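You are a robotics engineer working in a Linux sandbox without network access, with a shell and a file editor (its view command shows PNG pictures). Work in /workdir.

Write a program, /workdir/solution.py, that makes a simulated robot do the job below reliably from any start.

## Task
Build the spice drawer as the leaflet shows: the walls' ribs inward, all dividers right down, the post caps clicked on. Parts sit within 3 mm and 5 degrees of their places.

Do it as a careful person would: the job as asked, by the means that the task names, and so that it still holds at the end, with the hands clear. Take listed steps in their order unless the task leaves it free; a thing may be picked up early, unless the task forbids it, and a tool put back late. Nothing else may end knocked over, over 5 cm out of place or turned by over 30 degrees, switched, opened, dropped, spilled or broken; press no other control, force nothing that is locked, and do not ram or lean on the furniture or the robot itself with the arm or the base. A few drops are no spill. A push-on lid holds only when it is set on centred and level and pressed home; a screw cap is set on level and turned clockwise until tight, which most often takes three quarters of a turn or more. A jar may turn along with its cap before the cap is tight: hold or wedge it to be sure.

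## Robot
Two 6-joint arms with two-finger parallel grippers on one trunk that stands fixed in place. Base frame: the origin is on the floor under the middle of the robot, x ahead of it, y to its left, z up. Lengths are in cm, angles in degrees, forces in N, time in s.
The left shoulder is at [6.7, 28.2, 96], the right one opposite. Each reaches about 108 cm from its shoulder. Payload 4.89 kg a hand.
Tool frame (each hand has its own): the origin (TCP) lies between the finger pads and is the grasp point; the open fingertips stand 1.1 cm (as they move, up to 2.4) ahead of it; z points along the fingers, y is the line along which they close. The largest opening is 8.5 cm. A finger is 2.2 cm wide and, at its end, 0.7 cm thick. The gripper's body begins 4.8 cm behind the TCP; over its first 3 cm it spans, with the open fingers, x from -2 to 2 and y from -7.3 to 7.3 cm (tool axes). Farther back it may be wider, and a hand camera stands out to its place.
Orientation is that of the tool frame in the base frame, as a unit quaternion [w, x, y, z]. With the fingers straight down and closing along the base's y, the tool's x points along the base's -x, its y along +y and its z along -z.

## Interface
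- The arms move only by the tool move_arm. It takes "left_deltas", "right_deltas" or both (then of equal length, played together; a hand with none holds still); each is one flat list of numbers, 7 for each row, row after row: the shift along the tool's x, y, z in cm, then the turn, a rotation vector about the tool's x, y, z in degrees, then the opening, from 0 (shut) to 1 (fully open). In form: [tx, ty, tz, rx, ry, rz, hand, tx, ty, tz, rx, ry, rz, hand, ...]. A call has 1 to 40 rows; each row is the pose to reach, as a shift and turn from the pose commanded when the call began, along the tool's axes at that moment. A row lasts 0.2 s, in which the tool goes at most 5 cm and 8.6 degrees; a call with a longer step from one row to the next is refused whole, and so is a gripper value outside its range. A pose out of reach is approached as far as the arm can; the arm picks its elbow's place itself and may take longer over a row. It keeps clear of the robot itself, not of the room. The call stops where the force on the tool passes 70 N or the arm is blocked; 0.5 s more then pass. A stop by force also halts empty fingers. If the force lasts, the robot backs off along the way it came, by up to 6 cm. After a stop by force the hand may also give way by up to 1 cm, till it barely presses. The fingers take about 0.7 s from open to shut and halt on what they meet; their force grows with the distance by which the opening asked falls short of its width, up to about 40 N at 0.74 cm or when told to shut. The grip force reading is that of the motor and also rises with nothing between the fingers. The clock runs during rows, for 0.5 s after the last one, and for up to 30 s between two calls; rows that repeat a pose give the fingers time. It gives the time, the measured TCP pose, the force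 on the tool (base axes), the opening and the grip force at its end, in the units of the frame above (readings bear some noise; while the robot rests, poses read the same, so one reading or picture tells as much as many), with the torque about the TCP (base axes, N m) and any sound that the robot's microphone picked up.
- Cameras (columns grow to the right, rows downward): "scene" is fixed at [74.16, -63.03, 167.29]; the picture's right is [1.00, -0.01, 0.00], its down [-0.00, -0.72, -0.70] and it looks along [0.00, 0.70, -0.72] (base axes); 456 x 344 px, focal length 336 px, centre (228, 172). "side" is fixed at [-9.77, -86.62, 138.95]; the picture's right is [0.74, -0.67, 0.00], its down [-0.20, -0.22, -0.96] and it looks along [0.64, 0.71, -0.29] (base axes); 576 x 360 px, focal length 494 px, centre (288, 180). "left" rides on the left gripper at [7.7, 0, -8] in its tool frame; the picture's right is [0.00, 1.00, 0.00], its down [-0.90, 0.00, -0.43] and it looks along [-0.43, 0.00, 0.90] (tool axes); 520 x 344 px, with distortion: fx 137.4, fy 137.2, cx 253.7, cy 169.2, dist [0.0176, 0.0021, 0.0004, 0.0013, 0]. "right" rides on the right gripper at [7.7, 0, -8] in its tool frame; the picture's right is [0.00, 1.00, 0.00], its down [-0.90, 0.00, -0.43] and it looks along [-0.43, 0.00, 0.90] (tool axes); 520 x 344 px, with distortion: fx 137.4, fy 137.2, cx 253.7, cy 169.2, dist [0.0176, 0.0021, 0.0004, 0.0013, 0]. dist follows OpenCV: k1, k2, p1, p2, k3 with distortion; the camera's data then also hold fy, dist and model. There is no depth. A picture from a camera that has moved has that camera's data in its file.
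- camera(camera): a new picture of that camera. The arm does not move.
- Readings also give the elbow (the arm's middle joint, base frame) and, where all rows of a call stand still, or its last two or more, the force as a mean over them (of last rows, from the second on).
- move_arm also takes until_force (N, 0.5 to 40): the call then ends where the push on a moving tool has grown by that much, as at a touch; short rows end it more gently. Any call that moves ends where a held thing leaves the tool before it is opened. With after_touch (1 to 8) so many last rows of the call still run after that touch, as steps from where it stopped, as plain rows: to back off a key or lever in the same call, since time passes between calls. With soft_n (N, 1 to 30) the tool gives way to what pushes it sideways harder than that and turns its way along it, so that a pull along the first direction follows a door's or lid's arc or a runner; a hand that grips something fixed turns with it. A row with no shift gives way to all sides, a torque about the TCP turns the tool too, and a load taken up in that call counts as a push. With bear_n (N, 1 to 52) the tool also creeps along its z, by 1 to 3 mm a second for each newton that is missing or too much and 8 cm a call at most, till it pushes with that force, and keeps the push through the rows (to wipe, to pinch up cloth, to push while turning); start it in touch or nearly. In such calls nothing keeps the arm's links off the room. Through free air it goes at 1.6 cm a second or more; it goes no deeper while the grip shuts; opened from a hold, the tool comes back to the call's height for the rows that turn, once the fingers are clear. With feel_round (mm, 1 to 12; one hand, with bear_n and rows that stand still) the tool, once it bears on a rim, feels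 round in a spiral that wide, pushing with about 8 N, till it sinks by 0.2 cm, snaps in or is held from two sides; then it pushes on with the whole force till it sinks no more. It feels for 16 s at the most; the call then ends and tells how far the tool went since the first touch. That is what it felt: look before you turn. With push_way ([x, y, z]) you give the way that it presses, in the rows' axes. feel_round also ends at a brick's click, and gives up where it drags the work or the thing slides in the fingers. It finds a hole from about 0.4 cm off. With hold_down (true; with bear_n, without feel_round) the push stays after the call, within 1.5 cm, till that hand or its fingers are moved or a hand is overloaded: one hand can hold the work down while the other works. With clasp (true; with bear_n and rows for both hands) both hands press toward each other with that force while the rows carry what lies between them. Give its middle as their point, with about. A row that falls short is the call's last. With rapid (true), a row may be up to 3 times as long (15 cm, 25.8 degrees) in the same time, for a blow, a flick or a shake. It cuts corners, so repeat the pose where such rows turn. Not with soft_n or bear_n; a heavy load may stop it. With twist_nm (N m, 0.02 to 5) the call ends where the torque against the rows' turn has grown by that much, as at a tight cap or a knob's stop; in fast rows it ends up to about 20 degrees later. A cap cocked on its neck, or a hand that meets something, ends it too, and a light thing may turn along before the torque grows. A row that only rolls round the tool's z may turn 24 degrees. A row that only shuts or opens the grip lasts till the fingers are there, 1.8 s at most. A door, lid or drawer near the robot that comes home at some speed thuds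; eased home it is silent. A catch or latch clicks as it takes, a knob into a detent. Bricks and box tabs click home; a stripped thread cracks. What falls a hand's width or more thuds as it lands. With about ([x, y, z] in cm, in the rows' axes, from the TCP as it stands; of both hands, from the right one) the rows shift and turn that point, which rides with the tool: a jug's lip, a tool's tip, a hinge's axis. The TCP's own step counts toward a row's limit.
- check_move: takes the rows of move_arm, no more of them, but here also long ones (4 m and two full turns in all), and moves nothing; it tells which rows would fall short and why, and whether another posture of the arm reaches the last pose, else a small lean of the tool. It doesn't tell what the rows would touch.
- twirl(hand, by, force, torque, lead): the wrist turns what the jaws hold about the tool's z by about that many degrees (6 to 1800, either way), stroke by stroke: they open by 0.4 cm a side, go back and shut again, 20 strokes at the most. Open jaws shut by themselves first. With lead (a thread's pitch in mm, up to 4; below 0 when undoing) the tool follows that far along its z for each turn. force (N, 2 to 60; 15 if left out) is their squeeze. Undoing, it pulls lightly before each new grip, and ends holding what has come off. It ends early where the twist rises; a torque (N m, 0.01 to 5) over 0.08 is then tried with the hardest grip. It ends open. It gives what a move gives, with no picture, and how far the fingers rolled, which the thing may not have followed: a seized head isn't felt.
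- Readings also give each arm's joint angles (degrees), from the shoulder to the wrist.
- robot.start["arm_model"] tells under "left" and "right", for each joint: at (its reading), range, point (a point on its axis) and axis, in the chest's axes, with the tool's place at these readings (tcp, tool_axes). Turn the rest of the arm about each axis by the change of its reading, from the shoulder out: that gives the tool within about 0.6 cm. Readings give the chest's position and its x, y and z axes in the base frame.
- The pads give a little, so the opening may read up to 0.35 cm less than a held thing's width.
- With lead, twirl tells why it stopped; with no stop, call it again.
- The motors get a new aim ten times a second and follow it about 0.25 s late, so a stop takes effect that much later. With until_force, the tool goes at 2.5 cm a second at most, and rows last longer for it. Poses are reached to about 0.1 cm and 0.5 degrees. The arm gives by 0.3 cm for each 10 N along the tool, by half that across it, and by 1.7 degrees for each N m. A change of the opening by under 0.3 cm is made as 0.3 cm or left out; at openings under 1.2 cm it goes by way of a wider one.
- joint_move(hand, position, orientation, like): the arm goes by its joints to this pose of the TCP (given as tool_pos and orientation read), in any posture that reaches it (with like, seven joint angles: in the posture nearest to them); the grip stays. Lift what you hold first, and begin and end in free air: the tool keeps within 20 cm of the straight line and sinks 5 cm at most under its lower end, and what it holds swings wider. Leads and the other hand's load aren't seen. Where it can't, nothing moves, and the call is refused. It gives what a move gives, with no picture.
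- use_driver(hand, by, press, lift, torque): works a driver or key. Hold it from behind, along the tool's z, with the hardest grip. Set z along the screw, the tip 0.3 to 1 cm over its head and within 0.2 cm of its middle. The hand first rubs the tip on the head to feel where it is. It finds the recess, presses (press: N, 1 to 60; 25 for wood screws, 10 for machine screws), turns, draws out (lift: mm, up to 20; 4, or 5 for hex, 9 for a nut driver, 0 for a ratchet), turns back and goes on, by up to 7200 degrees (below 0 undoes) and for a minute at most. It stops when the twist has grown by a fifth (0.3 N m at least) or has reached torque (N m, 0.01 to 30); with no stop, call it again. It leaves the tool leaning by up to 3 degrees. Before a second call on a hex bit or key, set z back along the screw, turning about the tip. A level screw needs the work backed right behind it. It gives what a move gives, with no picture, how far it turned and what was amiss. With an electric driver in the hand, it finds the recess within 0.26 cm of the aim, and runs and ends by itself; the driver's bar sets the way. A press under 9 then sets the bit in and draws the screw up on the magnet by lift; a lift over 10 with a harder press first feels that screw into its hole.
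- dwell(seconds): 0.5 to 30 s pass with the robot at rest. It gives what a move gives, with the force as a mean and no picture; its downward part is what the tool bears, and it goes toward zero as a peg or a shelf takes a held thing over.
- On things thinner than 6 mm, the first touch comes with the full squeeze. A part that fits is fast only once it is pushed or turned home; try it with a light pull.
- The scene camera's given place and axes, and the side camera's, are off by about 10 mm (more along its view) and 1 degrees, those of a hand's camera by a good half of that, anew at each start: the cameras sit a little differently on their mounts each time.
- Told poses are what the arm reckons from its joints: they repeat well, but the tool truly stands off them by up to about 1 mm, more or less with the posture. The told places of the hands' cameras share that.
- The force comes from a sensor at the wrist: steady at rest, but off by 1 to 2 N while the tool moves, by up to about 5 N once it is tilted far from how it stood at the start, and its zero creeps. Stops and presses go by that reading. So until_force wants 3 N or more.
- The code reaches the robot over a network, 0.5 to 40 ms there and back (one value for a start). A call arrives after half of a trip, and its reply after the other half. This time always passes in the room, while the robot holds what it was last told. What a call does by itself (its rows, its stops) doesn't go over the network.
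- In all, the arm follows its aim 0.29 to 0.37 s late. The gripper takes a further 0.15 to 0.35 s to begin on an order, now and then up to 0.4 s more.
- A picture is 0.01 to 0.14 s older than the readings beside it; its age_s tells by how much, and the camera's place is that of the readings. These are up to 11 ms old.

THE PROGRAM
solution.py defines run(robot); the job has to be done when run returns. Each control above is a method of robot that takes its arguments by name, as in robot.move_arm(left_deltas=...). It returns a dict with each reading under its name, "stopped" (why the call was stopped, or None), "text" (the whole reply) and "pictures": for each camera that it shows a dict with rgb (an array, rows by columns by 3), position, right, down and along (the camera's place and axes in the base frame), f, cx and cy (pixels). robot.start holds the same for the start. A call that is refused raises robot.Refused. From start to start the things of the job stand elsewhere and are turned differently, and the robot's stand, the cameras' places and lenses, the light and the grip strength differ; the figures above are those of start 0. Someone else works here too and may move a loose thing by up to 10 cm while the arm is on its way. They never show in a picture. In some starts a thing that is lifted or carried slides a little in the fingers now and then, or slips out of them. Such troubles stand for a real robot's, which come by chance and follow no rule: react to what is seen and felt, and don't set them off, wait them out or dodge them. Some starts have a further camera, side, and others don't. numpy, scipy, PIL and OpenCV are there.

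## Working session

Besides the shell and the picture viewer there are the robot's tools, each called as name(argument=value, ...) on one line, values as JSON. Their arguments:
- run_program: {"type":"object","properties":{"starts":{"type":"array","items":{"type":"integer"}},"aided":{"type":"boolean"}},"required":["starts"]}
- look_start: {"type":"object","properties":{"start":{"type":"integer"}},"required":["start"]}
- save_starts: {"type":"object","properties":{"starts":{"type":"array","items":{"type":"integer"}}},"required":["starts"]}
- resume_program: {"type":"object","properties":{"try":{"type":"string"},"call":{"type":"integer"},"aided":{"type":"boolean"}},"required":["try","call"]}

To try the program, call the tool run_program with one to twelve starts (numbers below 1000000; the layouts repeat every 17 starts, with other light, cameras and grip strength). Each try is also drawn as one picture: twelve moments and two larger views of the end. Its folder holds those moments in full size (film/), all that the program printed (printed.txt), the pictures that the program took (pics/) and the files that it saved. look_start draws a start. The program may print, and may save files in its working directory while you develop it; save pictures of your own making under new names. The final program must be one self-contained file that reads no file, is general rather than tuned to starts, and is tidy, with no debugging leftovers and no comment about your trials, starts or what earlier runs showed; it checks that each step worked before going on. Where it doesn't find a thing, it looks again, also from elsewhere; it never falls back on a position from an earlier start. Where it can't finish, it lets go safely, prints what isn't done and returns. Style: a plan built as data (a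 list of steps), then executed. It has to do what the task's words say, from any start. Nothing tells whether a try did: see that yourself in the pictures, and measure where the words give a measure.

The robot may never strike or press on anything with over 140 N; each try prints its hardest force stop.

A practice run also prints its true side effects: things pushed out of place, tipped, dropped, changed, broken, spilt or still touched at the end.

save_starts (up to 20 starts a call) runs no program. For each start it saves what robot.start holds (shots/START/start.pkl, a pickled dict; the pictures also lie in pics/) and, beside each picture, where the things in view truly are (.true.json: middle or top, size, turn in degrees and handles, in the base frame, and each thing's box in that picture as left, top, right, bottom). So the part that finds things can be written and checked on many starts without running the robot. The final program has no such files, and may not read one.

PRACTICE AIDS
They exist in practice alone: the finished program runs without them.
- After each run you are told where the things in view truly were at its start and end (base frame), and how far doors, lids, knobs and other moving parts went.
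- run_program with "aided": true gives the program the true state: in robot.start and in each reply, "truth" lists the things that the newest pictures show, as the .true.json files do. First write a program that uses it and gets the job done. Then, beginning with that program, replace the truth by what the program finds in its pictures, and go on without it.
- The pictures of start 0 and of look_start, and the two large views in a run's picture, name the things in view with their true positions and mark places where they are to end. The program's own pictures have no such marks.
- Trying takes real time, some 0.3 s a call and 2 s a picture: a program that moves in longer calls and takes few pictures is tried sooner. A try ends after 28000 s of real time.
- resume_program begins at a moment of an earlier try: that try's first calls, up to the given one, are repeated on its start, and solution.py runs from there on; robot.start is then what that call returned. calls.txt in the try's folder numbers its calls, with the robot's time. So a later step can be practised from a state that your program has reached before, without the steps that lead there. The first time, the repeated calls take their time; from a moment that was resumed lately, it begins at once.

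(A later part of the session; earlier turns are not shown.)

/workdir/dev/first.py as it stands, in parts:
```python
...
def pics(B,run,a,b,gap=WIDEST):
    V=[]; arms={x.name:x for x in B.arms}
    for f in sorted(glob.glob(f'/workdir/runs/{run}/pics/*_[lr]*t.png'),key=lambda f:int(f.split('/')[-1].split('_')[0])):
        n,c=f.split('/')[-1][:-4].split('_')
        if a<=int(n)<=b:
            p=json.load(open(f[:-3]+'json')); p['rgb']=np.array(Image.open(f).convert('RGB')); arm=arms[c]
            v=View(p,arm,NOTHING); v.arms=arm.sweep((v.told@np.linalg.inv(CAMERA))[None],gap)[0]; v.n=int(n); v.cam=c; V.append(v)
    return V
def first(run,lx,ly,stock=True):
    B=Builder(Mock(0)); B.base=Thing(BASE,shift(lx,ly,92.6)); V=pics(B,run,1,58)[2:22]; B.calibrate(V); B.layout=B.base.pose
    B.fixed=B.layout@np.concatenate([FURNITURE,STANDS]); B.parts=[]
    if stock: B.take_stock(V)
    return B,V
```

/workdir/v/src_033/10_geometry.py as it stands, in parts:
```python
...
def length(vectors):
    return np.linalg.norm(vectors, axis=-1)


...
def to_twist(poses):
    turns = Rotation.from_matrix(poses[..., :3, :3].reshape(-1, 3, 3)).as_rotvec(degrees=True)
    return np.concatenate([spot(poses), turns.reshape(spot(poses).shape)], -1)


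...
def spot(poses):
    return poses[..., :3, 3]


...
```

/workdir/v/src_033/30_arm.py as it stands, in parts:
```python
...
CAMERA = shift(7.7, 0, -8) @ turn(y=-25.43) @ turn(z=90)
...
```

```bash
cd /workdir; head -5 runs/044_start188/calls.txt | cut -c1-400; sed -n 100,140p runs/044_start188/calls.txt | cut -c1-260; cat dev/first.py; cat dev/x_log.py; cat src/30_arm.py
```

```text
1 2.9 s move_arm
2 3.0 s camera
3 5.1 s move_arm
4 5.2 s camera
5 8.9 s move_arm
100 214.3 s move_arm
101 214.3 s camera
102 219.3 s move_arm
103 219.4 s camera
104 222.3 s move_arm
105 222.3 s camera
106 224.5 s move_arm
107 226.8 s move_arm
108 228.1 s move_arm
109 229.6 s move_arm
110 231.1 s move_arm
111 234.1 s move_arm
112 234.1 s camera
113 234.1 s camera
114 238.4 s move_arm
115 240.5 s move_arm
116 240.6 s camera
117 245.5 s move_arm
118 245.5 s camera
119 250.1 s move_arm
120 250.1 s camera
121 263.5 s move_arm
122 267.8 s move_arm
123 267.9 s camera
124 269.6 s move_arm
125 271.9 s move_arm
126 273.6 s move_arm
127 275.4 s move_arm
128 281.0 s move_arm
129 281.0 s camera
130 286.9 s move_arm
131 286.9 s camera
132 289.0 s move_arm
133 289.1 s camera
134 291.2 s move_arm
135 293.4 s move_arm
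136 295.1 s move_arm
137 298.1 s move_arm
138 302.7 s move_arm
139 305.4 s move_arm
140 305.4 s camera
exec(open('/workdir/dev/mock.py').read())
import json
from PIL import Image
np.set_printoptions(precision=2,suppress=True,linewidth=200)
def pics(B,run,a,b,gap=WIDEST):
    V=[]; arms={x.name:x for x in B.arms}
    for f in sorted(glob.glob(f'/workdir/runs/{run}/pics/*_[lr]*t.png'),key=lambda f:int(f.split('/')[-1].split('_')[0])):
        n,c=f.split('/')[-1][:-4].split('_')
        if a<=int(n)<=b:
            p=json.load(open(f[:-3]+'json')); p['rgb']=np.array(Image.open(f).convert('RGB')); arm=arms[c]
            v=View(p,arm,NOTHING); v.arms=arm.sweep((v.told@np.linalg.inv(CAMERA))[None],gap)[0]; v.n=int(n); v.cam=c; V.append(v)
    return V
def first(run,lx,ly,stock=True):
    B=Builder(Mock(0)); B.base=Thing(BASE,shift(lx,ly,92.6)); V=pics(B,run,1,58)[2:22]; B.calibrate(V); B.layout=B.base.pose
    B.fixed=B.layout@np.concatenate([FURNITURE,STANDS]); B.parts=[]
    if stock: B.take_stock(V)
    return B,V
import sys, time, pickle, functools, traceback
np.set_printoptions(precision=2, suppress=True, linewidth=200)
_T0 = time.time(); _S = {'clock': 0, 'n': 0, 'depth': 0, 'pics': 0, 'truth': None, 'B': None}
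_LOG = open('log.txt', 'w')
def _log(*a):
    print(f"[{_S['clock']:6.1f} c{_S['n']}]" + ' ' * _S['depth'], *a, flush=True, file=_LOG)
    if a[0] in ('!!', 'STOP', 'END real') and _S.setdefault('said', 0) < 0 or a[0] == 'END real': _S['said'] += 1; print(f"c{_S['n']}", *[str(x)[:110] for x in a])
def _move(r, k): return r.move_arm(**k)
class _Spy:
    def __init__(s, r): s.r, s.start, s.Refused = r, r.start, r.Refused
    def move_arm(s, **k):
        _S['n'] += 1; o = _move(s.r, k); _S['clock'] = o['clock']
        h = [l for l in o['text'].split('\n') if 'heard' in l]
        if h: _log('SOUND', h)
        if o['stopped'] and 'as much as was asked' not in o['stopped']: _log('STOP', o['stopped'], [o[a + '_tool_pos'] for a in ('left', 'right') if a + '_deltas' in k])
        return o
    def camera(s, **k):
        _S['n'] += 1; o = s.r.camera(**k); _S['pics'] += 1; _S['truth'] = o.get('truth'); return o
def _f(x):
    if isinstance(x, Arm): return x.name
    if isinstance(x, Thing): return f"{x.kind.name}@{spot(x.pose)}"
    if isinstance(x, Kind): return x.name
    if isinstance(x, np.ndarray) and x.shape == (4, 4): return str(spot(x))
    if isinstance(x, (list, tuple)): return '[' + ','.join(map(_f, x)) + ']' if len(x) < 5 else f'<{len(x)}>'
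    if isinstance(x, View): return 'v'
    if isinstance(x, Grasps): return 'G'
    if isinstance(x, np.ndarray) and x.ndim > 1: return 'A'
    if isinstance(x, float): return f'{x:.2f}'
    return str(x)
def _wrap(cls, name, after=None):
    fn = getattr(cls, name)
    @functools.wraps(fn)
    def w(self, *a, **k):
        _log(name, *map(_f, a)); _S['depth'] += 1
        try:
            o = fn(self, *a, **k)
            if after: after(self, o, *a)
            return o
        except Trouble as e:
            if not getattr(e, 'said', 0): e.said = 1; _log('!!', type(e).__name__, e)
            raise
        except Exception as e:
            if not getattr(e, 'said', 0): e.said = 1; _log('!! BUG', traceback.format_exc()); print('BUG', repr(e))
            raise
        finally: _S['depth'] -= 1
    setattr(cls, name, w)
def _tilt(T): return f"{np.degrees(np.arccos(-T[2,2])):.0f}"
def _after_scheme(s, o, part, place):
    if not o[1]: return _log('-> no grasp')
    G = o[1]; T = G.tools[o[2]] @ shift(z=fingertip(G.width))
    _log('->', o[0].name, 'set', RESCUES[part.kind].index(G), f'x{T[0,3]:.1f} z{T[2,3]:.1f} t{np.degrees(np.arctan2(-T[0,2],-T[2,2])):.0f}', 'rest', _f(o[3]))
_measure = Handler.measure
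def _vd(views): return [dict(told=v.told, mount=v.mount.pose, arms=v.arms, lens=v.lens, image=v.image.clip(0, 255).round().astype(np.uint8), filled=v.filled.astype(np.uint8), faint=v.faint, gains=v.gains.copy()) for v in views]
def _meas(s, part, doubt, views, *a):
    p0, b0 = part.pose, s.base.pose
    dump = dict(views=_vd(views),
                kind=part.kind.name, pose=p0, base=b0, built=[(k.name, n) for k, n in s.built], others=s.solids([part, s.base]), doubt=doubt, truth=_S['truth'])
    try: return _measure(s, part, doubt, views, *a)
    finally:
        dump.update(pose1=part.pose, base1=s.base.pose); pickle.dump(dump, open(f"m{_S['n']:04d}.pkl", 'wb'))
        _log('measure', len(views), 'part', to_twist(between(p0, part.pose)), 'base', to_twist(between(b0, s.base.pose))[[0, 1, 5]],
             f'q {quality(part, views, s.solids([part])):.2f} {quality(s.base, views, s.solids([s.base])):.2f}', 'rel', to_twist(between(s.base.pose, part.pose))[:3])
Handler.measure = _meas
_locate = Handler.locate
def _loc(s, part, views):
    p0 = part.pose
    try: _locate(s, part, views)
    finally: _log('locate', to_twist(between(p0, part.pose)), f'q {quality(part, views, s.solids([part])):.2f}', np.array(evidence(part, part.kind.outline, views[-1:], s.solids([part]))))
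Handler.locate = _loc
_grip = Arm.grip
def _gr(s, o):
    _grip(s, o)
    if o == 0: _log('gap', s.gap, s.reply[s.name + '_finger_force'], 'F', s.reply[s.name + '_wrist_force'])
Arm.grip = _gr
_press = Arm.press
def _pr(s, f):
    z = s.pose[2, 3]; o = _press(s, f); _log('press', f, f'sank {z - o[2, 3]:.2f}'); return o
Arm.press = _pr
_wipe = Arm.wipe
def _wi(s, way, f):
    p = spot(s.pose); _wipe(s, way, f); _log('wipe', s.name, way, 'went', spot(s.pose) - p, 'tilt', _tilt(s.pose), 'F', s.reply[s.name + '_wrist_force'])
Arm.wipe = _wi
_feel = Arm.feel
def _fe(s, goal, force, pace=0.1):
    o = _feel(s, goal, force, pace)
    if 'pitch' in _S and s.held: _S['pitch'].append(s.pitch)
    if s.reply['stopped'] or o > 0.45: _log(f'feel {force} left {o:.2f}', 'F', s.reply[s.name + '_wrist_force'], 'T', s.reply[s.name + '_ft_torque'], 'miss', spot(s.pose) - spot(goal))
    return o
Arm.feel = _fe
for _n in 'get_bearings stage_caps install slide take leave hover insert let_go free_hands put_aside review hand_over recover tamp drag move_aside'.split():
    if hasattr(Builder, _n): _wrap([c for c in Builder.__mro__ if _n in c.__dict__][0], _n)
_wrap(Handler, 'scheme', _after_scheme)
_wrap(Handler, 'meeting', lambda s, o, *a: _log('meet at', spot(o[0]), o[0][:3, 2], 'tool', spot(o[1]), o[1][:3, 2]))
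_wrap(Handler, 'inspect', lambda s, o, arm, part, *a: _log('inspected', to_twist(between(s.layout, part.pose)).round(1), 'up', part.pose[2, :3]))
_wrap(Builder, 'shove', lambda s, o, arm, goal: _log('shoved', round(o, 2), to_twist(between(goal, s.base.pose)), 'F', arm.reply[arm.name + '_wrist_force'], 'T', arm.reply[arm.name + '_ft_torque']))
_lower = Builder.lower
def _lo(s, arm, tool, height):
    _S['pitch'] = []; o = _lower(s, arm, tool, height); _log('lower', f'{height:.1f}', 'pitch', np.array(_S.pop('pitch')), '->', o and np.array(o)); return o
Builder.lower = _lo
_stock = Scene.take_stock
def _st(s, views):
    dump = dict(views=_vd(views), parts=[(p.kind.name, p.pose) for p in s.parts], base=s.base.pose, layout=s.layout, built=[(k.name, n) for k, n in s.built], truth=_S['truth'],
                sought=s.sought and (s.sought.kind.name, s.sought.pose))
    try: _stock(s, views)
    finally:
        dump.update(parts1=[(p.kind.name, p.pose) for p in s.parts], base1=s.base.pose, missing=[k.name for k in s.missing()])
        pickle.dump(dump, open(f"s{_S['n']:04d}.pkl", 'wb'))
Scene.take_stock = _st
_astray = Builder.astray
def _as(s, *a):
    o = _astray(s, *a)
    if sys._getframe(1).f_code.co_name == 'confirm': _log('astray', np.array(o))
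    if sys._getframe(1).f_code.co_name == 'review':
        L = sys._getframe(1).f_locals; _log('built', L['kind'].name.replace(' ', '_'), L['number'], np.array([L['mark'], *o]))
    return o
Builder.astray = _as
_wrap(Scene, 'take_stock', lambda s, o, *a: _log('stock', [k.name for k in s.missing()], [(p.kind.name, to_twist(between(s.layout, p.pose)).round(1).tolist()) for p in s.parts[::-1]]))
PLAN = [(w, getattr(Builder, a.__name__), *d) for w, a, *d in PLAN]
_run = run
def run(robot):
    try: _run(_Spy(robot))
    finally: _log('END real', round(time.time() - _T0), 'pics', _S['pics'])
# --------------------------------------------------------------------------------------- arms
# A posture is (azimuth, shoulder, elbow, pitch, lean, roll) in radians.

UPPER_ARM, FOREARM, WRIST_SIDE, WRIST_OUT, HAND = 42.5, 39.2, 13.3, 10.0, 24.2
WIDEST = 8.5
STIFFNESS = 20
UP = vector(z=1)
DOWN = turn(y=180)
CAMERA = shift(7.7, 0, -8) @ turn(y=-25.43) @ turn(z=90)


def fingertip(gap):
    """How far the fingertips stand ahead of the TCP."""
    return np.sqrt(5.75 ** 2 - (gap / 2 - 0.55) ** 2) - 3.3


def hand_boxes(gap):
    """The hand in tool axes; the first four boxes are the fingers."""
    tip, half = fingertip(gap), gap / 2
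    halves = np.array([box(1.1, (half, half + 0.85), (tip - 1, tip)),
                       box(1.1, (half, half + 1.3), (tip - 3.8, tip - 1)),
                       box(1.6, (half, half + 3), (tip - 5.8, tip - 3.7)),
                       box(2, (0, 4.4 + 0.68 * half), (-6.5, min(tip - 5.8, -3.8)))])
    return np.array([*(side @ one for one in halves for side in turn(z=[0, 180])),
                     box(2, 6.4 + 0.21 * half, (-10, -6.3)),
                     box(4, 4, (-31, -7.8)),
                     box((3, 10.5), 2.4, (-12.8, -7.2)),
                     box((-5.7, -3), 2.6, (-12.8, -7.8))])


def effort(poses):
    """The rows at full speed from the first pose to each later one."""
    steps = to_twist(between(poses[:-1], poses[1:]))
    rows = np.maximum(length(steps[:, :3]) / 4.5, length(steps[:, 3:]) / 7.8)
    return np.r_[0, np.cumsum(rows + 1e-9)]


def eased(poses, pace):
    """Shares of the way along the poses, one a row, that start and end gently."""
    rows = effort(poses) / pace
    count = np.arange(1, np.ceil(rows[-1] + 2) + 1)
    speed = np.minimum(np.minimum(count, count[::-1]) / 3, 1)
    return np.interp(np.cumsum(speed) / speed.sum() * rows[-1], rows,
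                     np.linspace(0, 1, len(poses)))


class Arm:
    def __init__(self, robot, name):
        self.robot, self.name = robot, name
        self.side = 1 if name == "left" else -1
        self.shoulder = vector(6, 42 * self.side, 96)
        self.reply, self.bias = robot.start, np.eye(4)
        self.aim = self.pose
        self.opening = min(self.gap, WIDEST)
        self.mount, self.gains = Thing(None, np.eye(4)), np.ones(3)
        self.held = self.hold = self.view = None
        self.clicks = 0

    @property
    def pose(self):
        w, x, y, z = self.reply[f"{self.name}_orientation"]
        axes = Rotation.from_quat([x, y, z, w]).as_matrix()
        return self.bias @ frame(*axes.T, np.array(self.reply[f"{self.name}_tool_pos"], float))

    @property
    def gap(self):
        return float(self.reply[f"{self.name}_finger_gap"])

    @property
    def pitch(self):
        """By how much a load on one end of the held part turns it off its aim."""
        return to_twist(between(self.aim @ self.hold, self.pose @ self.hold))[4]

    def posture(self, poses):
        """The postures for tool poses, and whether each is within reach and range."""
        x, y, z = (poses[..., :3, k] for k in range(3))
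        wrist = spot(poses) - HAND * z - self.shoulder
        radius = np.maximum(length(wrist[..., :2]), WRIST_SIDE)
        azimuth = (np.arctan2(wrist[..., 1], wrist[..., 0])
                   + self.side * np.arcsin(WRIST_SIDE / radius))
        ahead = vector(np.cos(azimuth), np.sin(azimuth))
        pitch = np.arctan2(dot(z, ahead), -z[..., 2])
        out = ahead * np.cos(pitch)[..., None] + UP * np.sin(pitch)[..., None]
        u, v = dot(wrist - WRIST_OUT * out, ahead), (wrist - WRIST_OUT * out)[..., 2]
        bend = (u * u + v * v - UPPER_ARM ** 2 - FOREARM ** 2) / (2 * UPPER_ARM * FOREARM)
        elbow = np.arccos(np.clip(bend, -1, 1))
        lift = np.arctan2(u, v) - np.arctan2(FOREARM * np.sin(elbow),
                                             UPPER_ARM + FOREARM * np.cos(elbow))
        lean = np.arcsin(np.clip(dot(z, np.cross(UP, ahead)), -1, 1))
        roll = np.arctan2(-dot(y, out), -dot(x, out))
        angles = np.stack([azimuth, lift, elbow, pitch, lean, roll], -1)
        low, high = np.radians([(-80, -60, 14, -75, -68, -171), (80, 100, 150, 100, 68, 171)])
        return angles, ((angles > low) & (angles < high)).all(-1) & (wrist[..., 0] > 22)

    def strain(self, poses):
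        """How far the wrist is bent for tool poses; infinite where the arm cannot get."""
        angles, reached = self.posture(poses)
        return np.where(reached, dot(angles[..., 3:] ** 2, (1, 1.5, 0.2)), np.inf)

    def skeleton(self, angles):
        """For postures, the tool's poses and the boxes of the arm's links."""
        azimuth, lift, elbow, pitch, lean, roll = np.degrees(np.moveaxis(angles, -1, 0))
        inward = -self.side
        upper = shift(*self.shoulder) @ turn(z=azimuth) @ turn(y=lift)
        fore = upper @ shift(z=UPPER_ARM) @ turn(y=elbow)
        wrist = fore @ shift(0, inward * WRIST_SIDE, FOREARM) @ turn(y=-lift - elbow - pitch)
        tool = wrist @ shift(x=WRIST_OUT) @ turn(x=lean) @ DOWN @ turn(z=-roll) @ shift(z=HAND)
        links = [upper @ box(6.5, (inward * 6, inward * 21), (-6, UPPER_ARM + 6.5)),
                 fore @ box(5.5, 7, (-6, FOREARM + 4.5)),
                 wrist @ box(4.8, (-inward * WRIST_SIDE, 0), 4.8),
                 wrist @ box((-6, WRIST_OUT), 4.8, 4.8)]
        return tool, np.stack(links, -3)

    def sweep(self, poses, gap):
        """The boxes of the arm and hand at each of the tool poses."""
        links = self.skeleton(self.posture(poses)[0])[1]
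        return np.concatenate([links, poses[:, None] @ hand_boxes(gap)], 1)

    def boxes(self):
        return self.sweep(self.pose[None], self.gap)[0]

    def play(self, poses, **options):
        """Runs through the tool poses, one a row. Returns False if the call was stopped."""
        for first in range(0, len(poses), 40):
            batch = poses[first:first + 40]
            rows = np.c_[to_twist(between(self.aim, batch)), [self.opening / WIDEST] * len(batch)]
            try:
                self.reply = self.robot.move_arm(
                    **{f"{self.name}_deltas": rows.ravel().tolist()}, **options)
            except self.robot.Refused as refusal:
                raise Trouble(f"a move was refused: {refusal}") from refusal
            self.aim = self.pose if self.reply["stopped"] else batch[-1]
            self.clicks += len(re.findall(r"heard:.*(snap|click)", self.reply["text"]))
            if self.held:
                self.held.pose = self.pose @ self.hold
                if self.gap < 0.3 or "left the tool" in str(self.reply["stopped"]):
                    name, self.held = self.held.kind.name, None
                    raise Lost(f"a {name} slipped out of the {self.name} hand")
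            if self.reply["stopped"]:
                return False
        return True

    def glide(self, poses):
        """Plays a way through free air, and checks that the tool came to its end."""
        done = self.play(np.array([*poses, poses[-1]]))
        miss = to_twist(between(self.aim, self.pose))
        close = length(miss[:3]) < 0.3 and length(miss[3:]) < 1
        self.aim = self.aim @ from_twist(0.4 * miss) if close else self.pose
        if not done or length(miss[:3]) > 1 or length(miss[3:]) > 2.5:
            raise Trouble(f"the {self.name} arm was held up")

    def line(self, goal, pace):
        """The rows of a straight way to the goal."""
        shares = eased(np.array([self.aim, goal]), pace)
        return self.aim @ from_twist(shares[:, None] * to_twist(between(self.aim, goal)))

    def feel(self, goal, force, pace=0.1):
        """Goes straight toward the goal till the push grows by force. Returns the way left."""
        start, way = self.aim, to_twist(between(self.aim, goal))
        if not self.play(self.line(goal, pace), until_force=force):
            gone = spot(between(start, self.pose))
            self.aim = start @ from_twist(way * dot(gone, way[:3]) / dot(way[:3], way[:3]))
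        return length(spot(goal) - spot(self.pose))

    def grip(self, opening):
        if opening != self.opening:
            self.opening = min(opening, WIDEST)
            self.play(np.array([self.aim] * 3))

    def wipe(self, way, force):
        """From a touch, goes a level way while it bears down with this force."""
        rows = self.line(shift(*way) @ self.aim, 0.08)
        self.play(np.array([self.aim] * 3 + [*rows]), bear_n=force,
                  push_way=(-UP @ self.aim[:3, :3]).tolist())
        self.aim = self.pose

    def press(self, force):
        """From a touch, bears down with about this force and eases off again. Returns the
        tool's pose under the load."""
        rows = shift(z=np.linspace(0, -force / STIFFNESS, 2 + round(force / 6))) @ self.aim
        self.play(np.array([*rows[1:], rows[-1]]))
        loaded = self.pose
        self.play(self.line(shift(z=loaded[2, 3] - rows[0][2, 3]) @ rows[0], 0.15))
        return loaded
```

View /workdir/runs/044_start188/film.png

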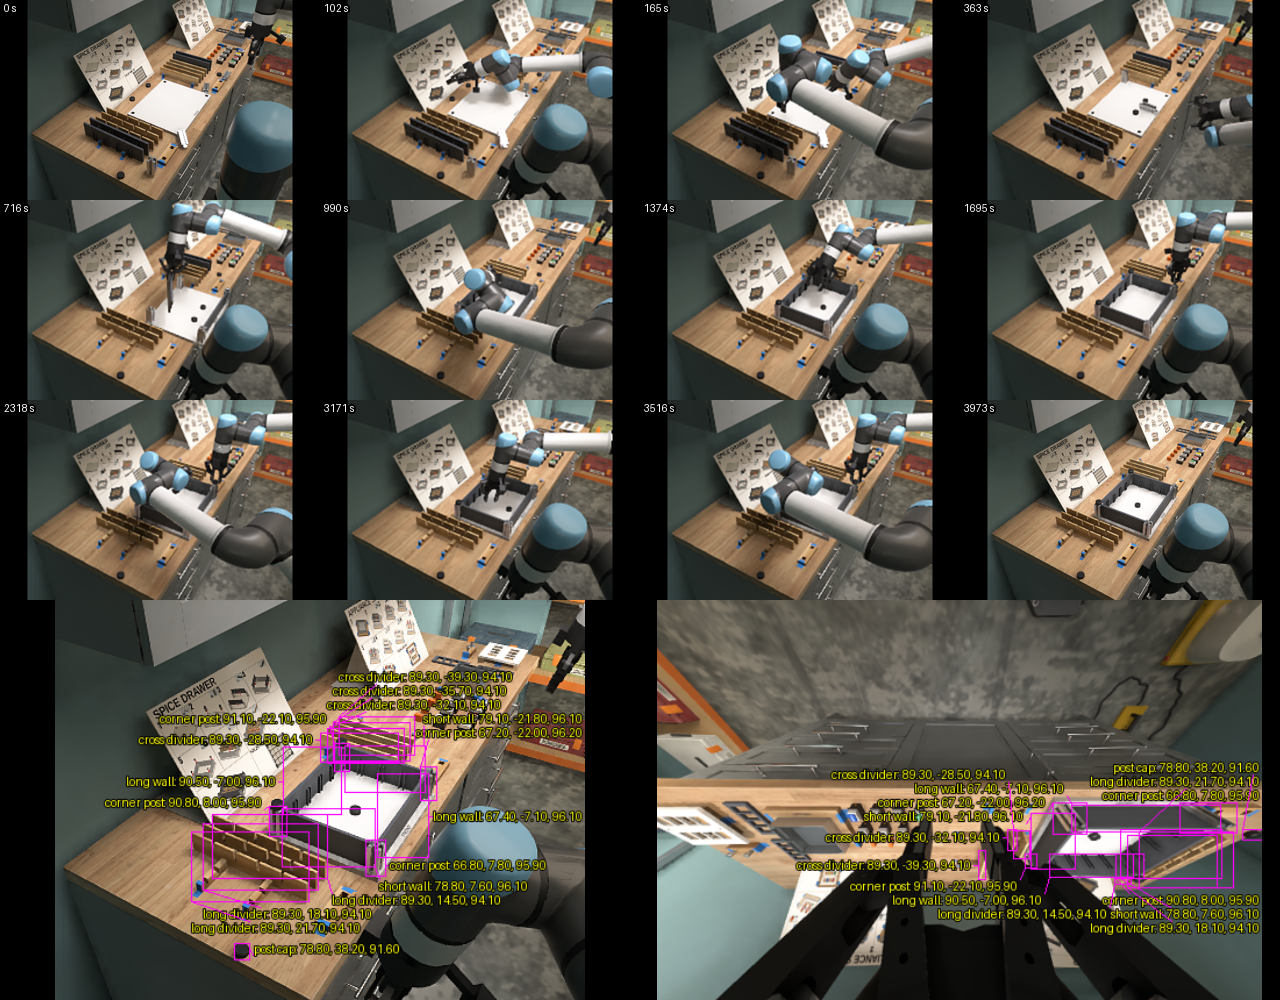

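```bash
cd /workdir; cat src/20_kit.py; cat dev/mock.py; grep -n "def " src/40_vision.py src/50_cell.py; cat /tmp/res.sh; cat dev/rebuild.py; cat dev/x_res.py
```

```text
# --------------------------------------------------------------------------------------- kit
# A part's z points up as it is built in, and the fingers close along its y. Its origin is the
# middle of the face that it rests on; the base's origin is the middle of its top.

def creases(solids, cuts):
    """Points on the edges of the solids less the cuts, each with the edge's direction."""
    found = []
    for one in [*solids, *cuts]:
        for k in range(3):
            along, u, v = np.roll(one[:3, :3].T, -k, 0)
            count = round(4 * length(along) ** 0.5)
            line = spot(one) + np.outer((2 * np.arange(count) + 1) / count - 1, along)
            corners = [(i, j) for i in (-1, 1) for j in (-1, 1)]
            points = np.concatenate([line + i * u + j * v for i, j in corners])
            around = [points + 0.02 * (i * unit(u) + j * unit(v)) for i, j in corners]
            filled = sum(inside(p, solids) & ~inside(p, cuts) for p in around)
            found += [[*p, *unit(along)] for p in points[filled % 2 == 1]]
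    return np.array(found)


def rim(radius, height, count):
    hoop = turn(z=np.arange(count) * 360 / count) @ shift(x=radius, z=height)
    return np.hstack([spot(hoop), hoop[:, :3, 1]])


def placed(edges, pose):
    return carry(pose, edges[:, :3]), edges[:, 3:] @ pose[:3, :3].T


class Kind:
    """The shape of a part. Spins leave it as it is; flips leave it nearly so. Contrast tells how
    well its edges show in pictures."""

    def __init__(self, name, solids, cuts=(), spins=2, edges=None, wooden=False, contrast=1):
        self.name, self.wooden, self.contrast = name, wooden, contrast
        self.solids = np.array(solids)
        self.length, self.width, self.height = 2 * np.diag(self.solids[0])[:3]
        self.top = (self.solids[:, 2, 3] + self.solids[:, 2, 2]).max()
        self.edges = creases(self.solids, cuts) if edges is None else edges
        self.plate = self.width < 1
        self.outline = creases(self.solids[:1], ()) if self.plate else self.edges
        self.spins = turn(z=np.arange(spins) * 360 / spins)
        self.flips = chain(turn(z=[0, 180] if spins == 1 else 0),
                           [np.eye(4), shift(z=self.height) @ turn(y=180)])

    def joined(self, other, pose):
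        """This shape with another one set on it."""
        edges = np.vstack([self.edges, np.hstack(placed(other.edges, pose))])
        return Kind(self.name, [*self.solids, *(pose @ other.solids)], edges=edges)


def wall(name, span, slots):
    ribs = [box((x + s * 0.35, x + s * 0.75), (0.4, 1.1), (0, 5)) for x in slots for s in (-1, 1)]
    return Kind(name, [box(span / 2, 0.4, (0, 7)), *ribs], spins=1)


def divider(name, span, slots, heights):
    cuts = [box((x - 0.35, x + 0.35), 0.3, heights) for x in slots]
    return Kind(name, [box(span / 2, 0.3, (0, 5))], cuts, wooden=True)


CORNERS = [(12, 15), (12, -15), (-12, 15), (-12, -15)]
ROWS = (0, 5.8, -5.8)
COLUMNS = (2.92, -2.92, 8.76, -8.76)
QUARTERS = turn(z=np.arange(4) * 90)

BASE = Kind("base", [box(13.8, 16.8, (-1.6, 0))],
            [shift(x, y) @ box(0.675, 0.675, (-1.6, 0)) for x, y in CORNERS])
BASE.edges = BASE.edges[BASE.edges[:, 2] > -0.01]
POST = Kind("post",
            [box(1.4, 1.4, (0, 7)), box(0.625, 0.625, (-1.2, 0)), box(0.37, 0.37, (7, 7.9))],
            QUARTERS @ box((0.6, 1.4), 0.45, (0, 7)), spins=4, contrast=0.8)
CAP = Kind("cap", turn(z=np.arange(4) * 45) @ box(1.25, 0.52, (0, 1.2)), spins=24,
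           edges=np.vstack([rim(1.36, 0.06, 24), rim(1.33, 1.15, 24)]))
CAP.length, CAP.width, CAP.top = 2.8, 2.8, 1.3
LONG_WALL = wall("long wall", 28.6, COLUMNS)
SHORT_WALL = wall("short wall", 22.6, ROWS)
LONG_DIVIDER = divider("long divider", 29.0, COLUMNS, (2.5, 5))
CROSS_DIVIDER = divider("cross divider", 23.0, ROWS, (0, 2.5))
WALLS = (LONG_WALL, SHORT_WALL)
DIVIDERS = (LONG_DIVIDER, CROSS_DIVIDER)

# The places of the parts on the base; a wall's ribs are on its +y side.
HOMES = {
    POST: [shift(x, y) for x, y in CORNERS],
    LONG_WALL: [shift(x=-12) @ turn(z=-90), shift(x=12) @ turn(z=90)],
    SHORT_WALL: [shift(y=15) @ turn(z=180), shift(y=-15)],
    CAP: [shift(x, y, 7) for x, y in CORNERS],
    LONG_DIVIDER: [shift(x=x) @ turn(z=90) for x in ROWS],
    CROSS_DIVIDER: [shift(y=y) for y in COLUMNS],
}

# The work place, measured from the base as it is laid out.
WORKTOP = 91.0
FURNITURE = np.array([
    box((-20.3, 43), (-200, 46.5), (-90, -1.6)),         # counter
    box((43, 60), 200, (-90, 150)),                      # wall
    box((10, 43), (-200, 50), (49.5, 130)),              # wall cabinet
    box((5.5, 10), (-200, 50), (52.5, 130)),             # its handles
    box((-20, 43), (-200, -50), (-1.6, 4)),              # the neighbouring kit
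    box((21, 43), (-200, -45), (-1.6, 25)),              # its leaflet
    shift(22.6, 0, -1.6) @ turn(y=31.3) @ box((-0.1, 6), 22, (0, 31.5)),    # the leaflet
])
STANDS = np.array([
    box((-15.2, -11.5), (22.5, 33), (-1.6, 0)),          # post holders
    box((-15.2, -11.5), (-33, -22.5), (-1.6, 0)),
    box((0.3, 2.1), (19.6, 38), (-1.6, 0.6)),            # the rails of the racks
    box((11.9, 13.7), (19.6, 38), (-1.6, 0.6)),
    box((-2.6, -0.8), (-41.6, -19.6), (-1.6, 0.6)),
    box((14.8, 16.6), (-41.6, -19.6), (-1.6, 0.6)),
])


class Thing:
    """Something whose pose is found from pictures: a part, or a camera on its mount."""

    def __init__(self, kind, pose):
        self.kind, self.pose = kind, pose

    @property
    def boxes(self):
        return self.pose @ self.kind.solids

    @property
    def middle(self):
        return spot(self.pose @ shift(z=self.kind.height / 2))
exec(open('/workdir/dev/load.py').read()); exec(open('/workdir/dev/surv.py').read())
import traceback
_src=open('/workdir/dev/t_mock.py').read()
exec(_src[_src.index('class Mock'):_src.index('for arg in')])
def sviews(d):
    V=[]
    for s in d['views']:
        v=View.__new__(View); v.__dict__.update(s); v.mount=Thing(None,s['mount']); v.image=s['image'].astype(np.float32); v.filled=s['filled']; V.append(v)
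    if 'white' in globals() and 'gains' not in d['views'][0]:
        for v in V: v.gains=np.ones(3)
        for key in {v.mount.pose.tobytes() for v in V}:
            own=[v for v in V if v.mount.pose.tobytes()==key]
            try: g=220/white(Thing(BASE,d['base1']),own)
            except Exception: g=np.ones(3)
            for v in own: v.gains=g
    return V
def restore(B,d,after=True):
    B.layout=d['layout']; B.base=Thing(BASE,d['base1' if after else 'base']); B.built=[(KINDS[k],n) for k,n in d['built']]; B.base.kind=B.shape()
    B.fixed=B.layout@np.concatenate([FURNITURE,STANDS]); B.parts=[Thing(KINDS[k],p) for k,p in d['parts1' if after else 'parts']]
    return B
def mock_from(f,seed=0):
    d=pickle.load(open(f,'rb')); B=MB(Mock(0)); B.random=np.random.default_rng(seed); B.notes=[]; B.counts={}; B.rt=0
    restore(B,d)
    for a in B.arms: B.park(a); B.shoot(a)
    return B,d
NAMES={'post':'corner post','cap':'post cap'}
def centre(kind,pose): return spot(pose@{POST:shift(z=3.35),LONG_WALL:shift(0,.35,3.5),SHORT_WALL:shift(0,.35,3.5)}.get(kind,shift(z=kind.height/2)))
def loose_truth(d,kinds):
    """true things that are neither built nor known before the survey"""
    out=[]
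    for t in d['truth'] or []:
        for k in kinds:
            if t['name']==NAMES.get(k.name,k.name):
                c=np.array(t['centre'])
                known=[centre(k,d['base1']@HOMES[k][n]) for kk,n in d['built'] if kk==k.name]+[centre(k,p) for kk,p in d['parts'] if kk==k.name]
                if not known or length(np.array(known)-c).min()>1: out.append((k,c,t))
    return out
src/40_vision.py:3:def squares(v):
src/40_vision.py:11:    def __init__(self, picture, arm, arms):
src/40_vision.py:27:    def pose(self):
src/40_vision.py:30:    def project(self, points):
src/40_vision.py:34:    def rays(self, pixels):
src/40_vision.py:38:    def segments(self):
src/40_vision.py:46:    def sample(image, pixels, how=cv2.INTER_LINEAR):
src/40_vision.py:49:    def colours(self, points):
src/40_vision.py:53:    def shows(self, points, directions, solids):
src/40_vision.py:63:    def slant(self, points, directions):
src/40_vision.py:72:    def match(self, points, directions, reach):
src/40_vision.py:91:    def edge_tensors(self, blur, known):
src/40_vision.py:115:def leverage(pose, points, rates):
src/40_vision.py:121:def sightings(pose, edges, view, solids, reach):
src/40_vision.py:129:def refine(doubts, views, others, reaches=(3, 2, 1.5)):
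src/40_vision.py:159:def evidence(part, edges, views, others):
src/40_vision.py:167:def agreement(part, edges, views, others):
src/40_vision.py:172:def quality(part, views, others):
src/40_vision.py:178:def novelty(part, views, others):
src/40_vision.py:192:def settle(part, doubt, views, others, tries, moves=np.eye(4)):
src/40_vision.py:206:def reconsider(part, doubt, views, others, tries, moves):
src/40_vision.py:217:def white(base, views):
src/40_vision.py:224:def right_colour(kind, poses, views, others=NOTHING):
src/40_vision.py:239:def upturned(cap, views, others):
src/40_vision.py:252:def piercings(eyes, rays, origins, normals):
src/40_vision.py:259:def backing(view, segments, stretches):
src/40_vision.py:271:    def __init__(self, views, low, high, pitch=0.25, blur=1.0, known=NOTHING):
src/40_vision.py:277:    def layer(self, level):
src/40_vision.py:284:    def response(self, kind, attitude):
src/40_vision.py:303:    def candidates(self, kind, attitudes, count, spacing=1.0):
src/40_vision.py:317:    def support(self, points, directions):
src/40_vision.py:324:    def stretches(self, eyes, rays, some):
src/40_vision.py:339:    def lines(self, count):
src/40_vision.py:359:    def plates(self, kind, lines):
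src/40_vision.py:361:        def best(poses):
src/50_cell.py:6:    def __init__(self, robot):
src/50_cell.py:14:    def other(self, arm):
src/50_cell.py:17:    def solids(self, without=()):
src/50_cell.py:21:    def sweep(self, arm, poses):
src/50_cell.py:28:    def room(self, arm, poses, alone=False):
src/50_cell.py:36:    def park(self, arm):
src/50_cell.py:41:    def make_way(self, arm, poses):
src/50_cell.py:47:    def waypoints(self, arm, ends, count):
src/50_cell.py:64:    def route(self, arm, goal, count):
src/50_cell.py:72:        def leg(i, j, shares):
src/50_cell.py:75:        def passable(i, j):
src/50_cell.py:98:    def follow_route(self, arm, goal, counts=(0, 30, 100, 250, 400)):
src/50_cell.py:105:    def travel(self, arm, goal, **options):
src/50_cell.py:118:    def back_out(self, arm, distance=5):
#!/bin/bash
cd /workdir; echo "$@" > v/resume.txt; python - "$@" <<'Q'
import sys,pickle,base64,zlib
d=pickle.load(open(f'/workdir/runs/{sys.argv[1]}.pkl','rb')); d['views']=[dict(mount=d['views'][k]['mount'],gains=d['views'][k].get('gains',1)) for k in (0,-1)]; d['truth']=None
s=open('/workdir/dev/x_res.py').read()
s=s.replace("name, first, count = open('/workdir/v/resume.txt').read().split(); d = pickle.load(open(f'/workdir/runs/{name}.pkl', 'rb'))",f"first, count = {sys.argv[2]}, {sys.argv[3]}; d = pickle.loads({pickle.dumps(d)!r})")
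open('/tmp/x_res.py','w').write(s)
Q
./build.sh dev/x_log.py /tmp/x_res.py
# rebuild.py RUN firstPic lastPic layoutX layoutY baseX out 'missing homes' : survey dump from a plain run's pictures
exec(open('/workdir/dev/mock.py').read())
import json
from PIL import Image
np.set_printoptions(precision=2,suppress=True,linewidth=200)
run,a,b,lx,ly,bx,out,miss=sys.argv[1:9]; miss=eval(miss)
B=Builder(Mock(0)); arms={x.name:x for x in B.arms}
def views(a,b):
    V=[]
    for f in sorted(glob.glob(f'/workdir/runs/{run}/pics/*_[lr]*t.png'),key=lambda f:int(f.split('/')[-1].split('_')[0])):
        n,c=f.split('/')[-1][:-4].split('_')
        if a<=int(n)<=b:
            p=json.load(open(f[:-3]+'json')); p['rgb']=np.array(Image.open(f).convert('RGB')); arm=arms[c]
            v=View(p,arm,NOTHING); v.arms=arm.sweep((v.told@np.linalg.inv(CAMERA))[None],WIDEST)[0]; V.append(v)
    return V
B.base=Thing(BASE,shift(float(lx),float(ly),92.6)); B.calibrate(views(6,55)[:20]); B.layout=B.base.pose
B.fixed=B.layout@np.concatenate([FURNITURE,STANDS]); B.parts=[]
B.built=[(k,n) for k,h in HOMES.items() for n in range(len(h)) if (k.name,n) not in miss]; B.base.kind=B.shape(); B.base.pose=shift(x=float(bx)-float(lx))@B.layout
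V=views(int(a),int(b)); B.find_frame(nearest(V,B.base)); B.take_stock(V)
print(spot(B.layout),spot(B.base.pose))
for p in B.parts: print(p.kind.name,p.middle,to_twist(between(B.layout,p.pose)),'up',p.pose[:3,2],quality(p,nearest(V,p),B.solids([p])))
vd=[dict(told=v.told, mount=v.mount.pose, arms=v.arms, lens=v.lens, image=v.image.clip(0,255).round().astype(np.uint8), filled=v.filled, faint=v.faint, gains=v.gains) for v in V]
P=[(p.kind.name,p.pose) for p in B.parts]
pickle.dump(dict(views=vd,layout=B.layout,base=B.base.pose,base1=B.base.pose,built=[(k.name,n) for k,n in B.built],parts=[],parts1=P,truth=[]),open(f'/workdir/runs/{run}/{out}.pkl','wb'))
# resume harness: restores the builder from a survey dump (v/resume.txt: dump, first plan step, number of steps)
def run(robot):
    name, first, count = open('/workdir/v/resume.txt').read().split(); d = pickle.load(open(f'/workdir/runs/{name}.pkl', 'rb')); K = {k.name: k for k in HOMES}
    spy = _Spy(robot); B = Builder(spy)
    B.layout = d['layout']; B.base = Thing(BASE, d['base1']); B.built = [(K[k], n) for k, n in d['built']]; B.base.kind = B.shape(); B.due = list(B.built)
    B.fixed = B.layout @ np.concatenate([FURNITURE, STANDS]); B.parts = [Thing(K[k], p) for k, p in d['parts1']]
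    for a, v in zip(B.arms, (d['views'][0], d['views'][-1])): a.mount.pose = v['mount']; a.gains[:] = v.get('gains', 1); B.shoot(a)
    try:
        for _, action, *details in PLAN[int(first):int(first) + int(count)]: B.attempt(action, *details, tries=3)
    except Trouble as e: print('FAILED', e)
    _log('END real', round(time.time() - _T0))
```

```bash
cd /workdir; export OMP_NUM_THREADS=1 OPENBLAS_NUM_THREADS=1; cat > /tmp/t_188.py <<'E'
exec(open('/workdir/dev/first.py').read())
B,V=first('044_start188',82.3,-7,stock=False)
print(spot(B.layout),[to_twist(a.mount.pose) for a in B.arms])
V=pics(B,'044_start188',59,1100)
import cv2
tiles=[]
for v in V:
    # the base's shift by picture number is unknown: list those near any of the 3 places
    for bx in (82.3,72.3,78.8):
        p=np.array([bx-12,-22,96.]); 
        d=length(spot(v.pose)-p)
    print(v.n,v.cam,spot(v.told@np.linalg.inv(CAMERA)).round(1))
E
python /tmp/t_188.py > /tmp/o0; head -330 /tmp/o0 | awk '{printf "%s | ", $0} NR%4==0{print ""}'
```

```text
[82.26 -6.99 92.62] [array([-0.38,  0.31,  0.49, -0.41,  0.27, -0.12]), array([-0.38,  0.07, -0.18,  0.12,  0.36, -0.17])] | 60 right [101.5  -4.2 100.2] | 62 right [100.3  -3.6 101.7] | 67 right [97.4 -3.8 97.9] | 
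74 right [77.  -2.9 98. ] | 77 left [ 85.7  16.4 104.5] | 79 left [ 81.8  12.6 106.6] | 87 right [ 95.6 -20.8  99.4] | 
89 right [104.8 -18.3 102.1] | 91 right [ 97.5 -16.5  98.6] | 99 right [ 76.6 -11.8  98.1] | 101 left [ 85.9   8.1 101.9] | 
103 left [ 89.9   8.  105.1] | 112 right [ 75.   10.7 101.4] | 114 right [58.8 12.3 98.2] | 118 right [70.5  7.6 98.6] | 
125 right [ 93.6 -21.9 100.3] | 127 left [ 86.5  -8.8 117.5] | 129 left [ 91.6  -6.5 113.7] | 137 right [ 90.7 -22.  102.7] | 
138 left [ 91.6  -6.5 113.7] | 142 left [ 85.3 -15.9  99.9] | 144 left [ 65.7 -24.9  99.2] | 146 left [ 57.6 -27.3  95. ] | 
150 right [ 72.6 -26.8  99.6] | 157 right [74.7 -6.9 97.9] | 159 left [55.  -3.9 91.3] | 161 left [48.   5.6 97.8] | 
169 left [67.5 -5.7 98.1] | 171 left [ 61.2 -14.7  94.3] | 175 right [ 74.7  -7.  100.9] | 182 right [71.9 -6.9 97.8] | 
184 left [54.3  4.8 96. ] | 186 left [ 54.3 -10.5  95.7] | 194 left [ 67.2 -12.5  99. ] | 196 left [78.8 -5.6 99.6] | 
199 left [65.3 -7.  97.8] | 206 left [ 93.1   8.2 101.8] | 208 right [90.5 -5.7 99.3] | 210 right [100.7  -7.  109. ] | 
218 left [ 90.4   8.  104.1] | 219 right [100.7  -7.  109. ] | 222 right [86.2  4.5 98.6] | 225 left [68.8 22.2 99.1] | 
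227 left [77.  39.1 99.6] | 229 left [ 69.8  31.4 104. ] | 237 left [ 70.3   8.2 101.3] | 239 right [58.4  5.  94.1] | 
241 right [53.7  6.5 97.6] | 248 left [ 70.3   8.  104.4] | 249 right [53.7  6.5 97.6] | 253 right [68.  17.2 98.7] | 
255 right [ 70.6 -44.3 100. ] | 257 right [ 67.6 -42.9  99.3] | 259 right [ 68.  -38.5  97.7] | 266 right [ 68.7 -21.8 101.6] | 
268 left [ 80.3 -13.8 102.4] | 270 left [ 77.6  -9.9 115.1] | 278 right [ 64.9 -22.  102.9] | 279 left [ 77.6  -9.9 115.1] | 
282 left [ 71.5 -28.3 104.1] | 284 left [ 82.2  22.5 108.8] | 286 left [ 86.8  20.6 105.7] | 289 left [ 88.1  25.3 103.5] | 
296 left [ 70.2  -6.5 108.1] | 298 right [ 80.2 -15.9 100.8] | 300 right [ 78.5 -23.6 107.3] | 311 left [ 70.1  -5.9 104.5] | 
312 right [ 78.4 -23.6 107.3] | 316 right [ 78.4 -12.4 107.8] | 319 left [ 70.2  -7.  104.6] | 324 left [60.5 -6.8 99.1] | 
326 left [60.2 -6.9 99.1] | 329 left [ 59.9  -6.9 104.6] | 332 left [ 90.7  31.7 106.8] | 334 left [ 92.2  24.1 104.3] | 
336 left [ 88.1  29.  103.5] | 342 left [ 72.2   5.4 101.6] | 344 right [ 80.7 -13.2 111. ] | 346 right [ 70.9 -16.4 101.5] | 
354 right [ 81.8   4.7 107.9] | 356 right [ 71.5  -1.7 106.6] | 359 right [ 70.1   7.5 103.8] | 367 right [ 84.5  -7.8 107.8] | 
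369 left [ 74.4  -0.6 102.8] | 371 left [ 72.5  -2.8 108.3] | 382 right [ 84.8 -10.  104.2] | 383 left [ 72.5  -2.8 108.3] | 
385 left [75.  -2.3 99.1] | 388 right [ 86.1 -52.1 101.2] | 390 right [ 93.7 -49.1 106.4] | 392 right [ 86.4 -42.8 103.6] | 
398 right [ 75.8 -21.7 108.1] | 400 left [ 64.1 -11.1 111.7] | 402 left [ 64.2 -12.1 115.2] | 414 right [ 75.3 -22.1 104.5] | 
415 left [ 64.2 -12.1 115.2] | 418 left [ 67.1 -21.  105.5] | 420 right [ 86.1 -47.7 107. ] | 422 right [ 84.6 -39.  102.6] | 
424 right [ 85.1 -46.3 103.5] | 433 right [ 69.2   8.3 108.2] | 435 left [ 54.   25.6 106.2] | 437 left [ 54.6  21.1 103.8] | 
448 right [ 68.5   8.1 104.6] | 449 left [ 54.6  21.1 103.8] | 453 left [ 76.4   5.5 104.6] | 455 left [ 60.7  -7.  104.6] | 
460 left [66.4 -7.  99.2] | 462 left [66.8 -7.  99.2] | 464 left [67.  -6.9 99.1] | 466 left [66.9 -6.7 99.2] | 
469 left [ 66.8  -6.6 104.6] | 472 right [ 74.   -0.3 103.3] | 474 right [74.1 -0.9 99.5] | 478 right [ 73.9  -3.5 100.9] | 
484 right [ 90.7 -22.  104.8] | 486 left [ 81.7  -9.5 101.6] | 488 left [ 77.6 -10.8 104. ] | 490 right [ 91.  -22.  104.9] | 
492 left [ 73.  -14.  103.7] | 494 left [ 80.1  -6.6 107.2] | 504 left [ 75.7 -15.7 101.1] | 506 left [ 66.   -4.1 109.7] | 
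509 left [ 74.8  -9.4 100.6] | 515 left [ 90.4   8.5 105. ] | 517 right [ 93.3  -1.5 106.8] | 519 right [ 85.5  -5.2 103.1] | 
526 left [ 88.8   9.9 107.7] | 527 right [ 85.5  -5.2 103.1] | 530 right [ 77.6   1.3 104.4] | 540 right [ 73.8 -45.8  97.3] | 
542 right [ 76. -45.  99.] | 545 right [ 72.4 -45.7  99.2] | 552 right [ 67.  -22.1 104.7] | 555 left [ 58.  -11.5  99.4] | 
557 left [ 56.8 -14.9  99.7] | 584 right [ 66.9 -22.  104.8] | 586 left [ 58.8 -11.4 101.8] | 588 left [ 72.2  -3.8 116.7] | 
616 right [ 66.9 -22.1 104.8] | 618 left [ 67.5  -5.9 106.7] | 620 left [ 71.5  -8.1 106.3] | 651 right [75.9 -7.1 97.7] | 
653 left [ 84.3   3.1 104.4] | 655 left [ 83.7   3.2 103. ] | 665 left [ 74.3   3.1 107.5] | 667 left [ 74.2  19.1 107.6] | 
669 left [ 74.2  35.1 107.6] | 671 left [ 84.2  34.1 107.6] | 673 left [ 84.3  20.1 107.5] | 675 left [ 90.2  25.2 107.7] | 
677 left [ 86.3   0.1 107.6] | 679 left [ 75.3   0.  107.6] | 681 left [ 75.2  11.1 107.6] | 683 left [ 73.2  28.  107.6] | 
687 right [ 74.2 -17.  107.6] | 689 right [ 74.2 -33.  107.7] | 691 right [ 74.2 -49.  107.7] | 693 right [ 84.3 -47.9 107.6] | 
695 right [ 84.2 -34.  107.6] | 697 right [ 90.2 -38.9 107.6] | 699 right [ 86.3 -14.  107.6] | 701 right [ 75.2 -13.9 107.6] | 
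703 right [ 75.2 -24.9 107.6] | 705 right [ 73.3 -42.  107.5] | 709 right [ 82.2  -7.8 103.1] | 711 right [ 70.9  -2.2 103.9] | 
714 right [ 75.9  -6.9 100.7] | 720 right [ 67.  -22.2 104.8] | 722 left [ 60.2  -7.9 103.3] | 724 left [ 76.3  -3.5 104.6] | 
752 right [ 66.9 -22.2 104.7] | 754 left [ 58.5  -6.6 100.6] | 756 left [ 72.9  -3.  107.9] | 783 right [ 67.1 -22.3 104.7] | 
785 left [ 74.2  -5.  105.3] | 787 left [ 60.4  -2.3 106.9] | 818 right [75.7 -1.2 97.6] | 820 left [ 80.3  18.3 111.3] | 
822 left [ 78.1  21.4 105. ] | 830 left [ 74.9   5.3 107.6] | 832 left [ 70.5  17.2 107.6] | 834 left [ 75.6  35.5 107.6] | 
836 left [ 83.6  36.3 107.6] | 838 left [ 84.2  21.5 107.6] | 840 left [ 91.4  26.5 107.6] | 842 left [ 83.6  -2.6 107.7] | 
844 left [ 73.3   0.1 107.6] | 847 left [ 75.2  12.7 107.6] | 849 left [ 73.5  28.9 107.6] | 853 right [ 70.8 -15.4 107.6] | 
855 right [ 71.9 -36.1 107.6] | 857 right [ 71.9 -50.2 107.7] | 859 right [ 85.9 -46.3 107.6] | 861 right [ 83.9 -37.8 107.6] | 
863 right [ 91.1 -38.  107.7] | 865 right [ 87.  -11.  107.5] | 867 right [ 72.8 -11.2 107.5] | 869 right [ 71.5 -22.1 107.6] | 
871 right [ 70.7 -44.8 107.6] | 874 right [ 82.4   1.2 101.3] | 876 right [77.2 -8.  98. ] | 879 right [ 75.9  -1.1 100.7] | 
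886 right [ 67.  -22.1 104.6] | 888 left [ 58.3 -16.2  95.9] | 890 left [ 59.2 -11.1  97.2] | 892 right [ 66.8 -21.9 104.6] | 
894 left [ 54.2 -11.  102.7] | 896 left [ 72.1  -4.8 104.8] | 898 right [ 66.9 -22.2 104.7] | 900 left [ 72.1   0.4 105.4] | 
902 left [ 61.5   5.2 106.9] | 929 right [ 67.  -22.3 104.6] | 931 left [ 78.   -5.3 104.7] | 933 left [ 78.8  -9.6 107.5] | 
961 right [ 66.9 -22.4 104.5] | 963 left [ 75.7  -6.1 102.8] | 965 left [ 68.3   1.4 107.7] | 995 right [75.8 -6.7 97.6] | 
997 left [ 77.7  10.6 103.8] | 999 left [ 69.2  16.9 100.5] | 1007 left [ 75.9  -0.9 107.4] | 1009 left [ 73.5  20.  107.5] | 
1011 left [ 72.5  35.9 107.6] | 1013 left [ 83.1  36.4 107.6] | 1015 left [ 86.   17.4 107.6] | 1017 left [ 89.   25.5 107.6] | 
1019 left [ 83.7   1.8 107.6] | 1021 left [ 75.1  -3.2 107.7] | 1023 left [ 71.2   8.2 107.6] | 1025 left [ 69.5  24.2 107.6] | 
1029 right [ 72.3 -14.3 107.5] | 1031 right [ 76.  -35.9 107.6] | 1033 right [ 73.7 -50.  107.6] | 1035 right [ 84.5 -51.8 107.6] | 
1037 right [ 80.7 -33.8 107.7] | 1039 right [ 89.3 -38.4 107.7] | 1041 right [ 86.3 -17.1 107.6] | 1043 right [ 74.9 -12.7 107.7] | 
1045 right [ 75.4 -28.5 107.6] | 1047 right [ 73.2 -42.7 107.5] | 1051 right [ 80.2  -6.  102.8] | 1053 right [78.5 -2.4 96.9] | 
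1056 right [ 75.9  -6.9 100.7] | 1062 right [ 66.9 -22.1 104.7] | 1064 left [ 72.1  -8.5 105.5] | 1066 left [ 76.9 -10.2 106. ] | 
1093 right [ 67.  -22.1 104.7] | 1095 left [ 74.6 -11.9 102.7] | 1097 left [ 74.7  -7.  105. ] | 
```

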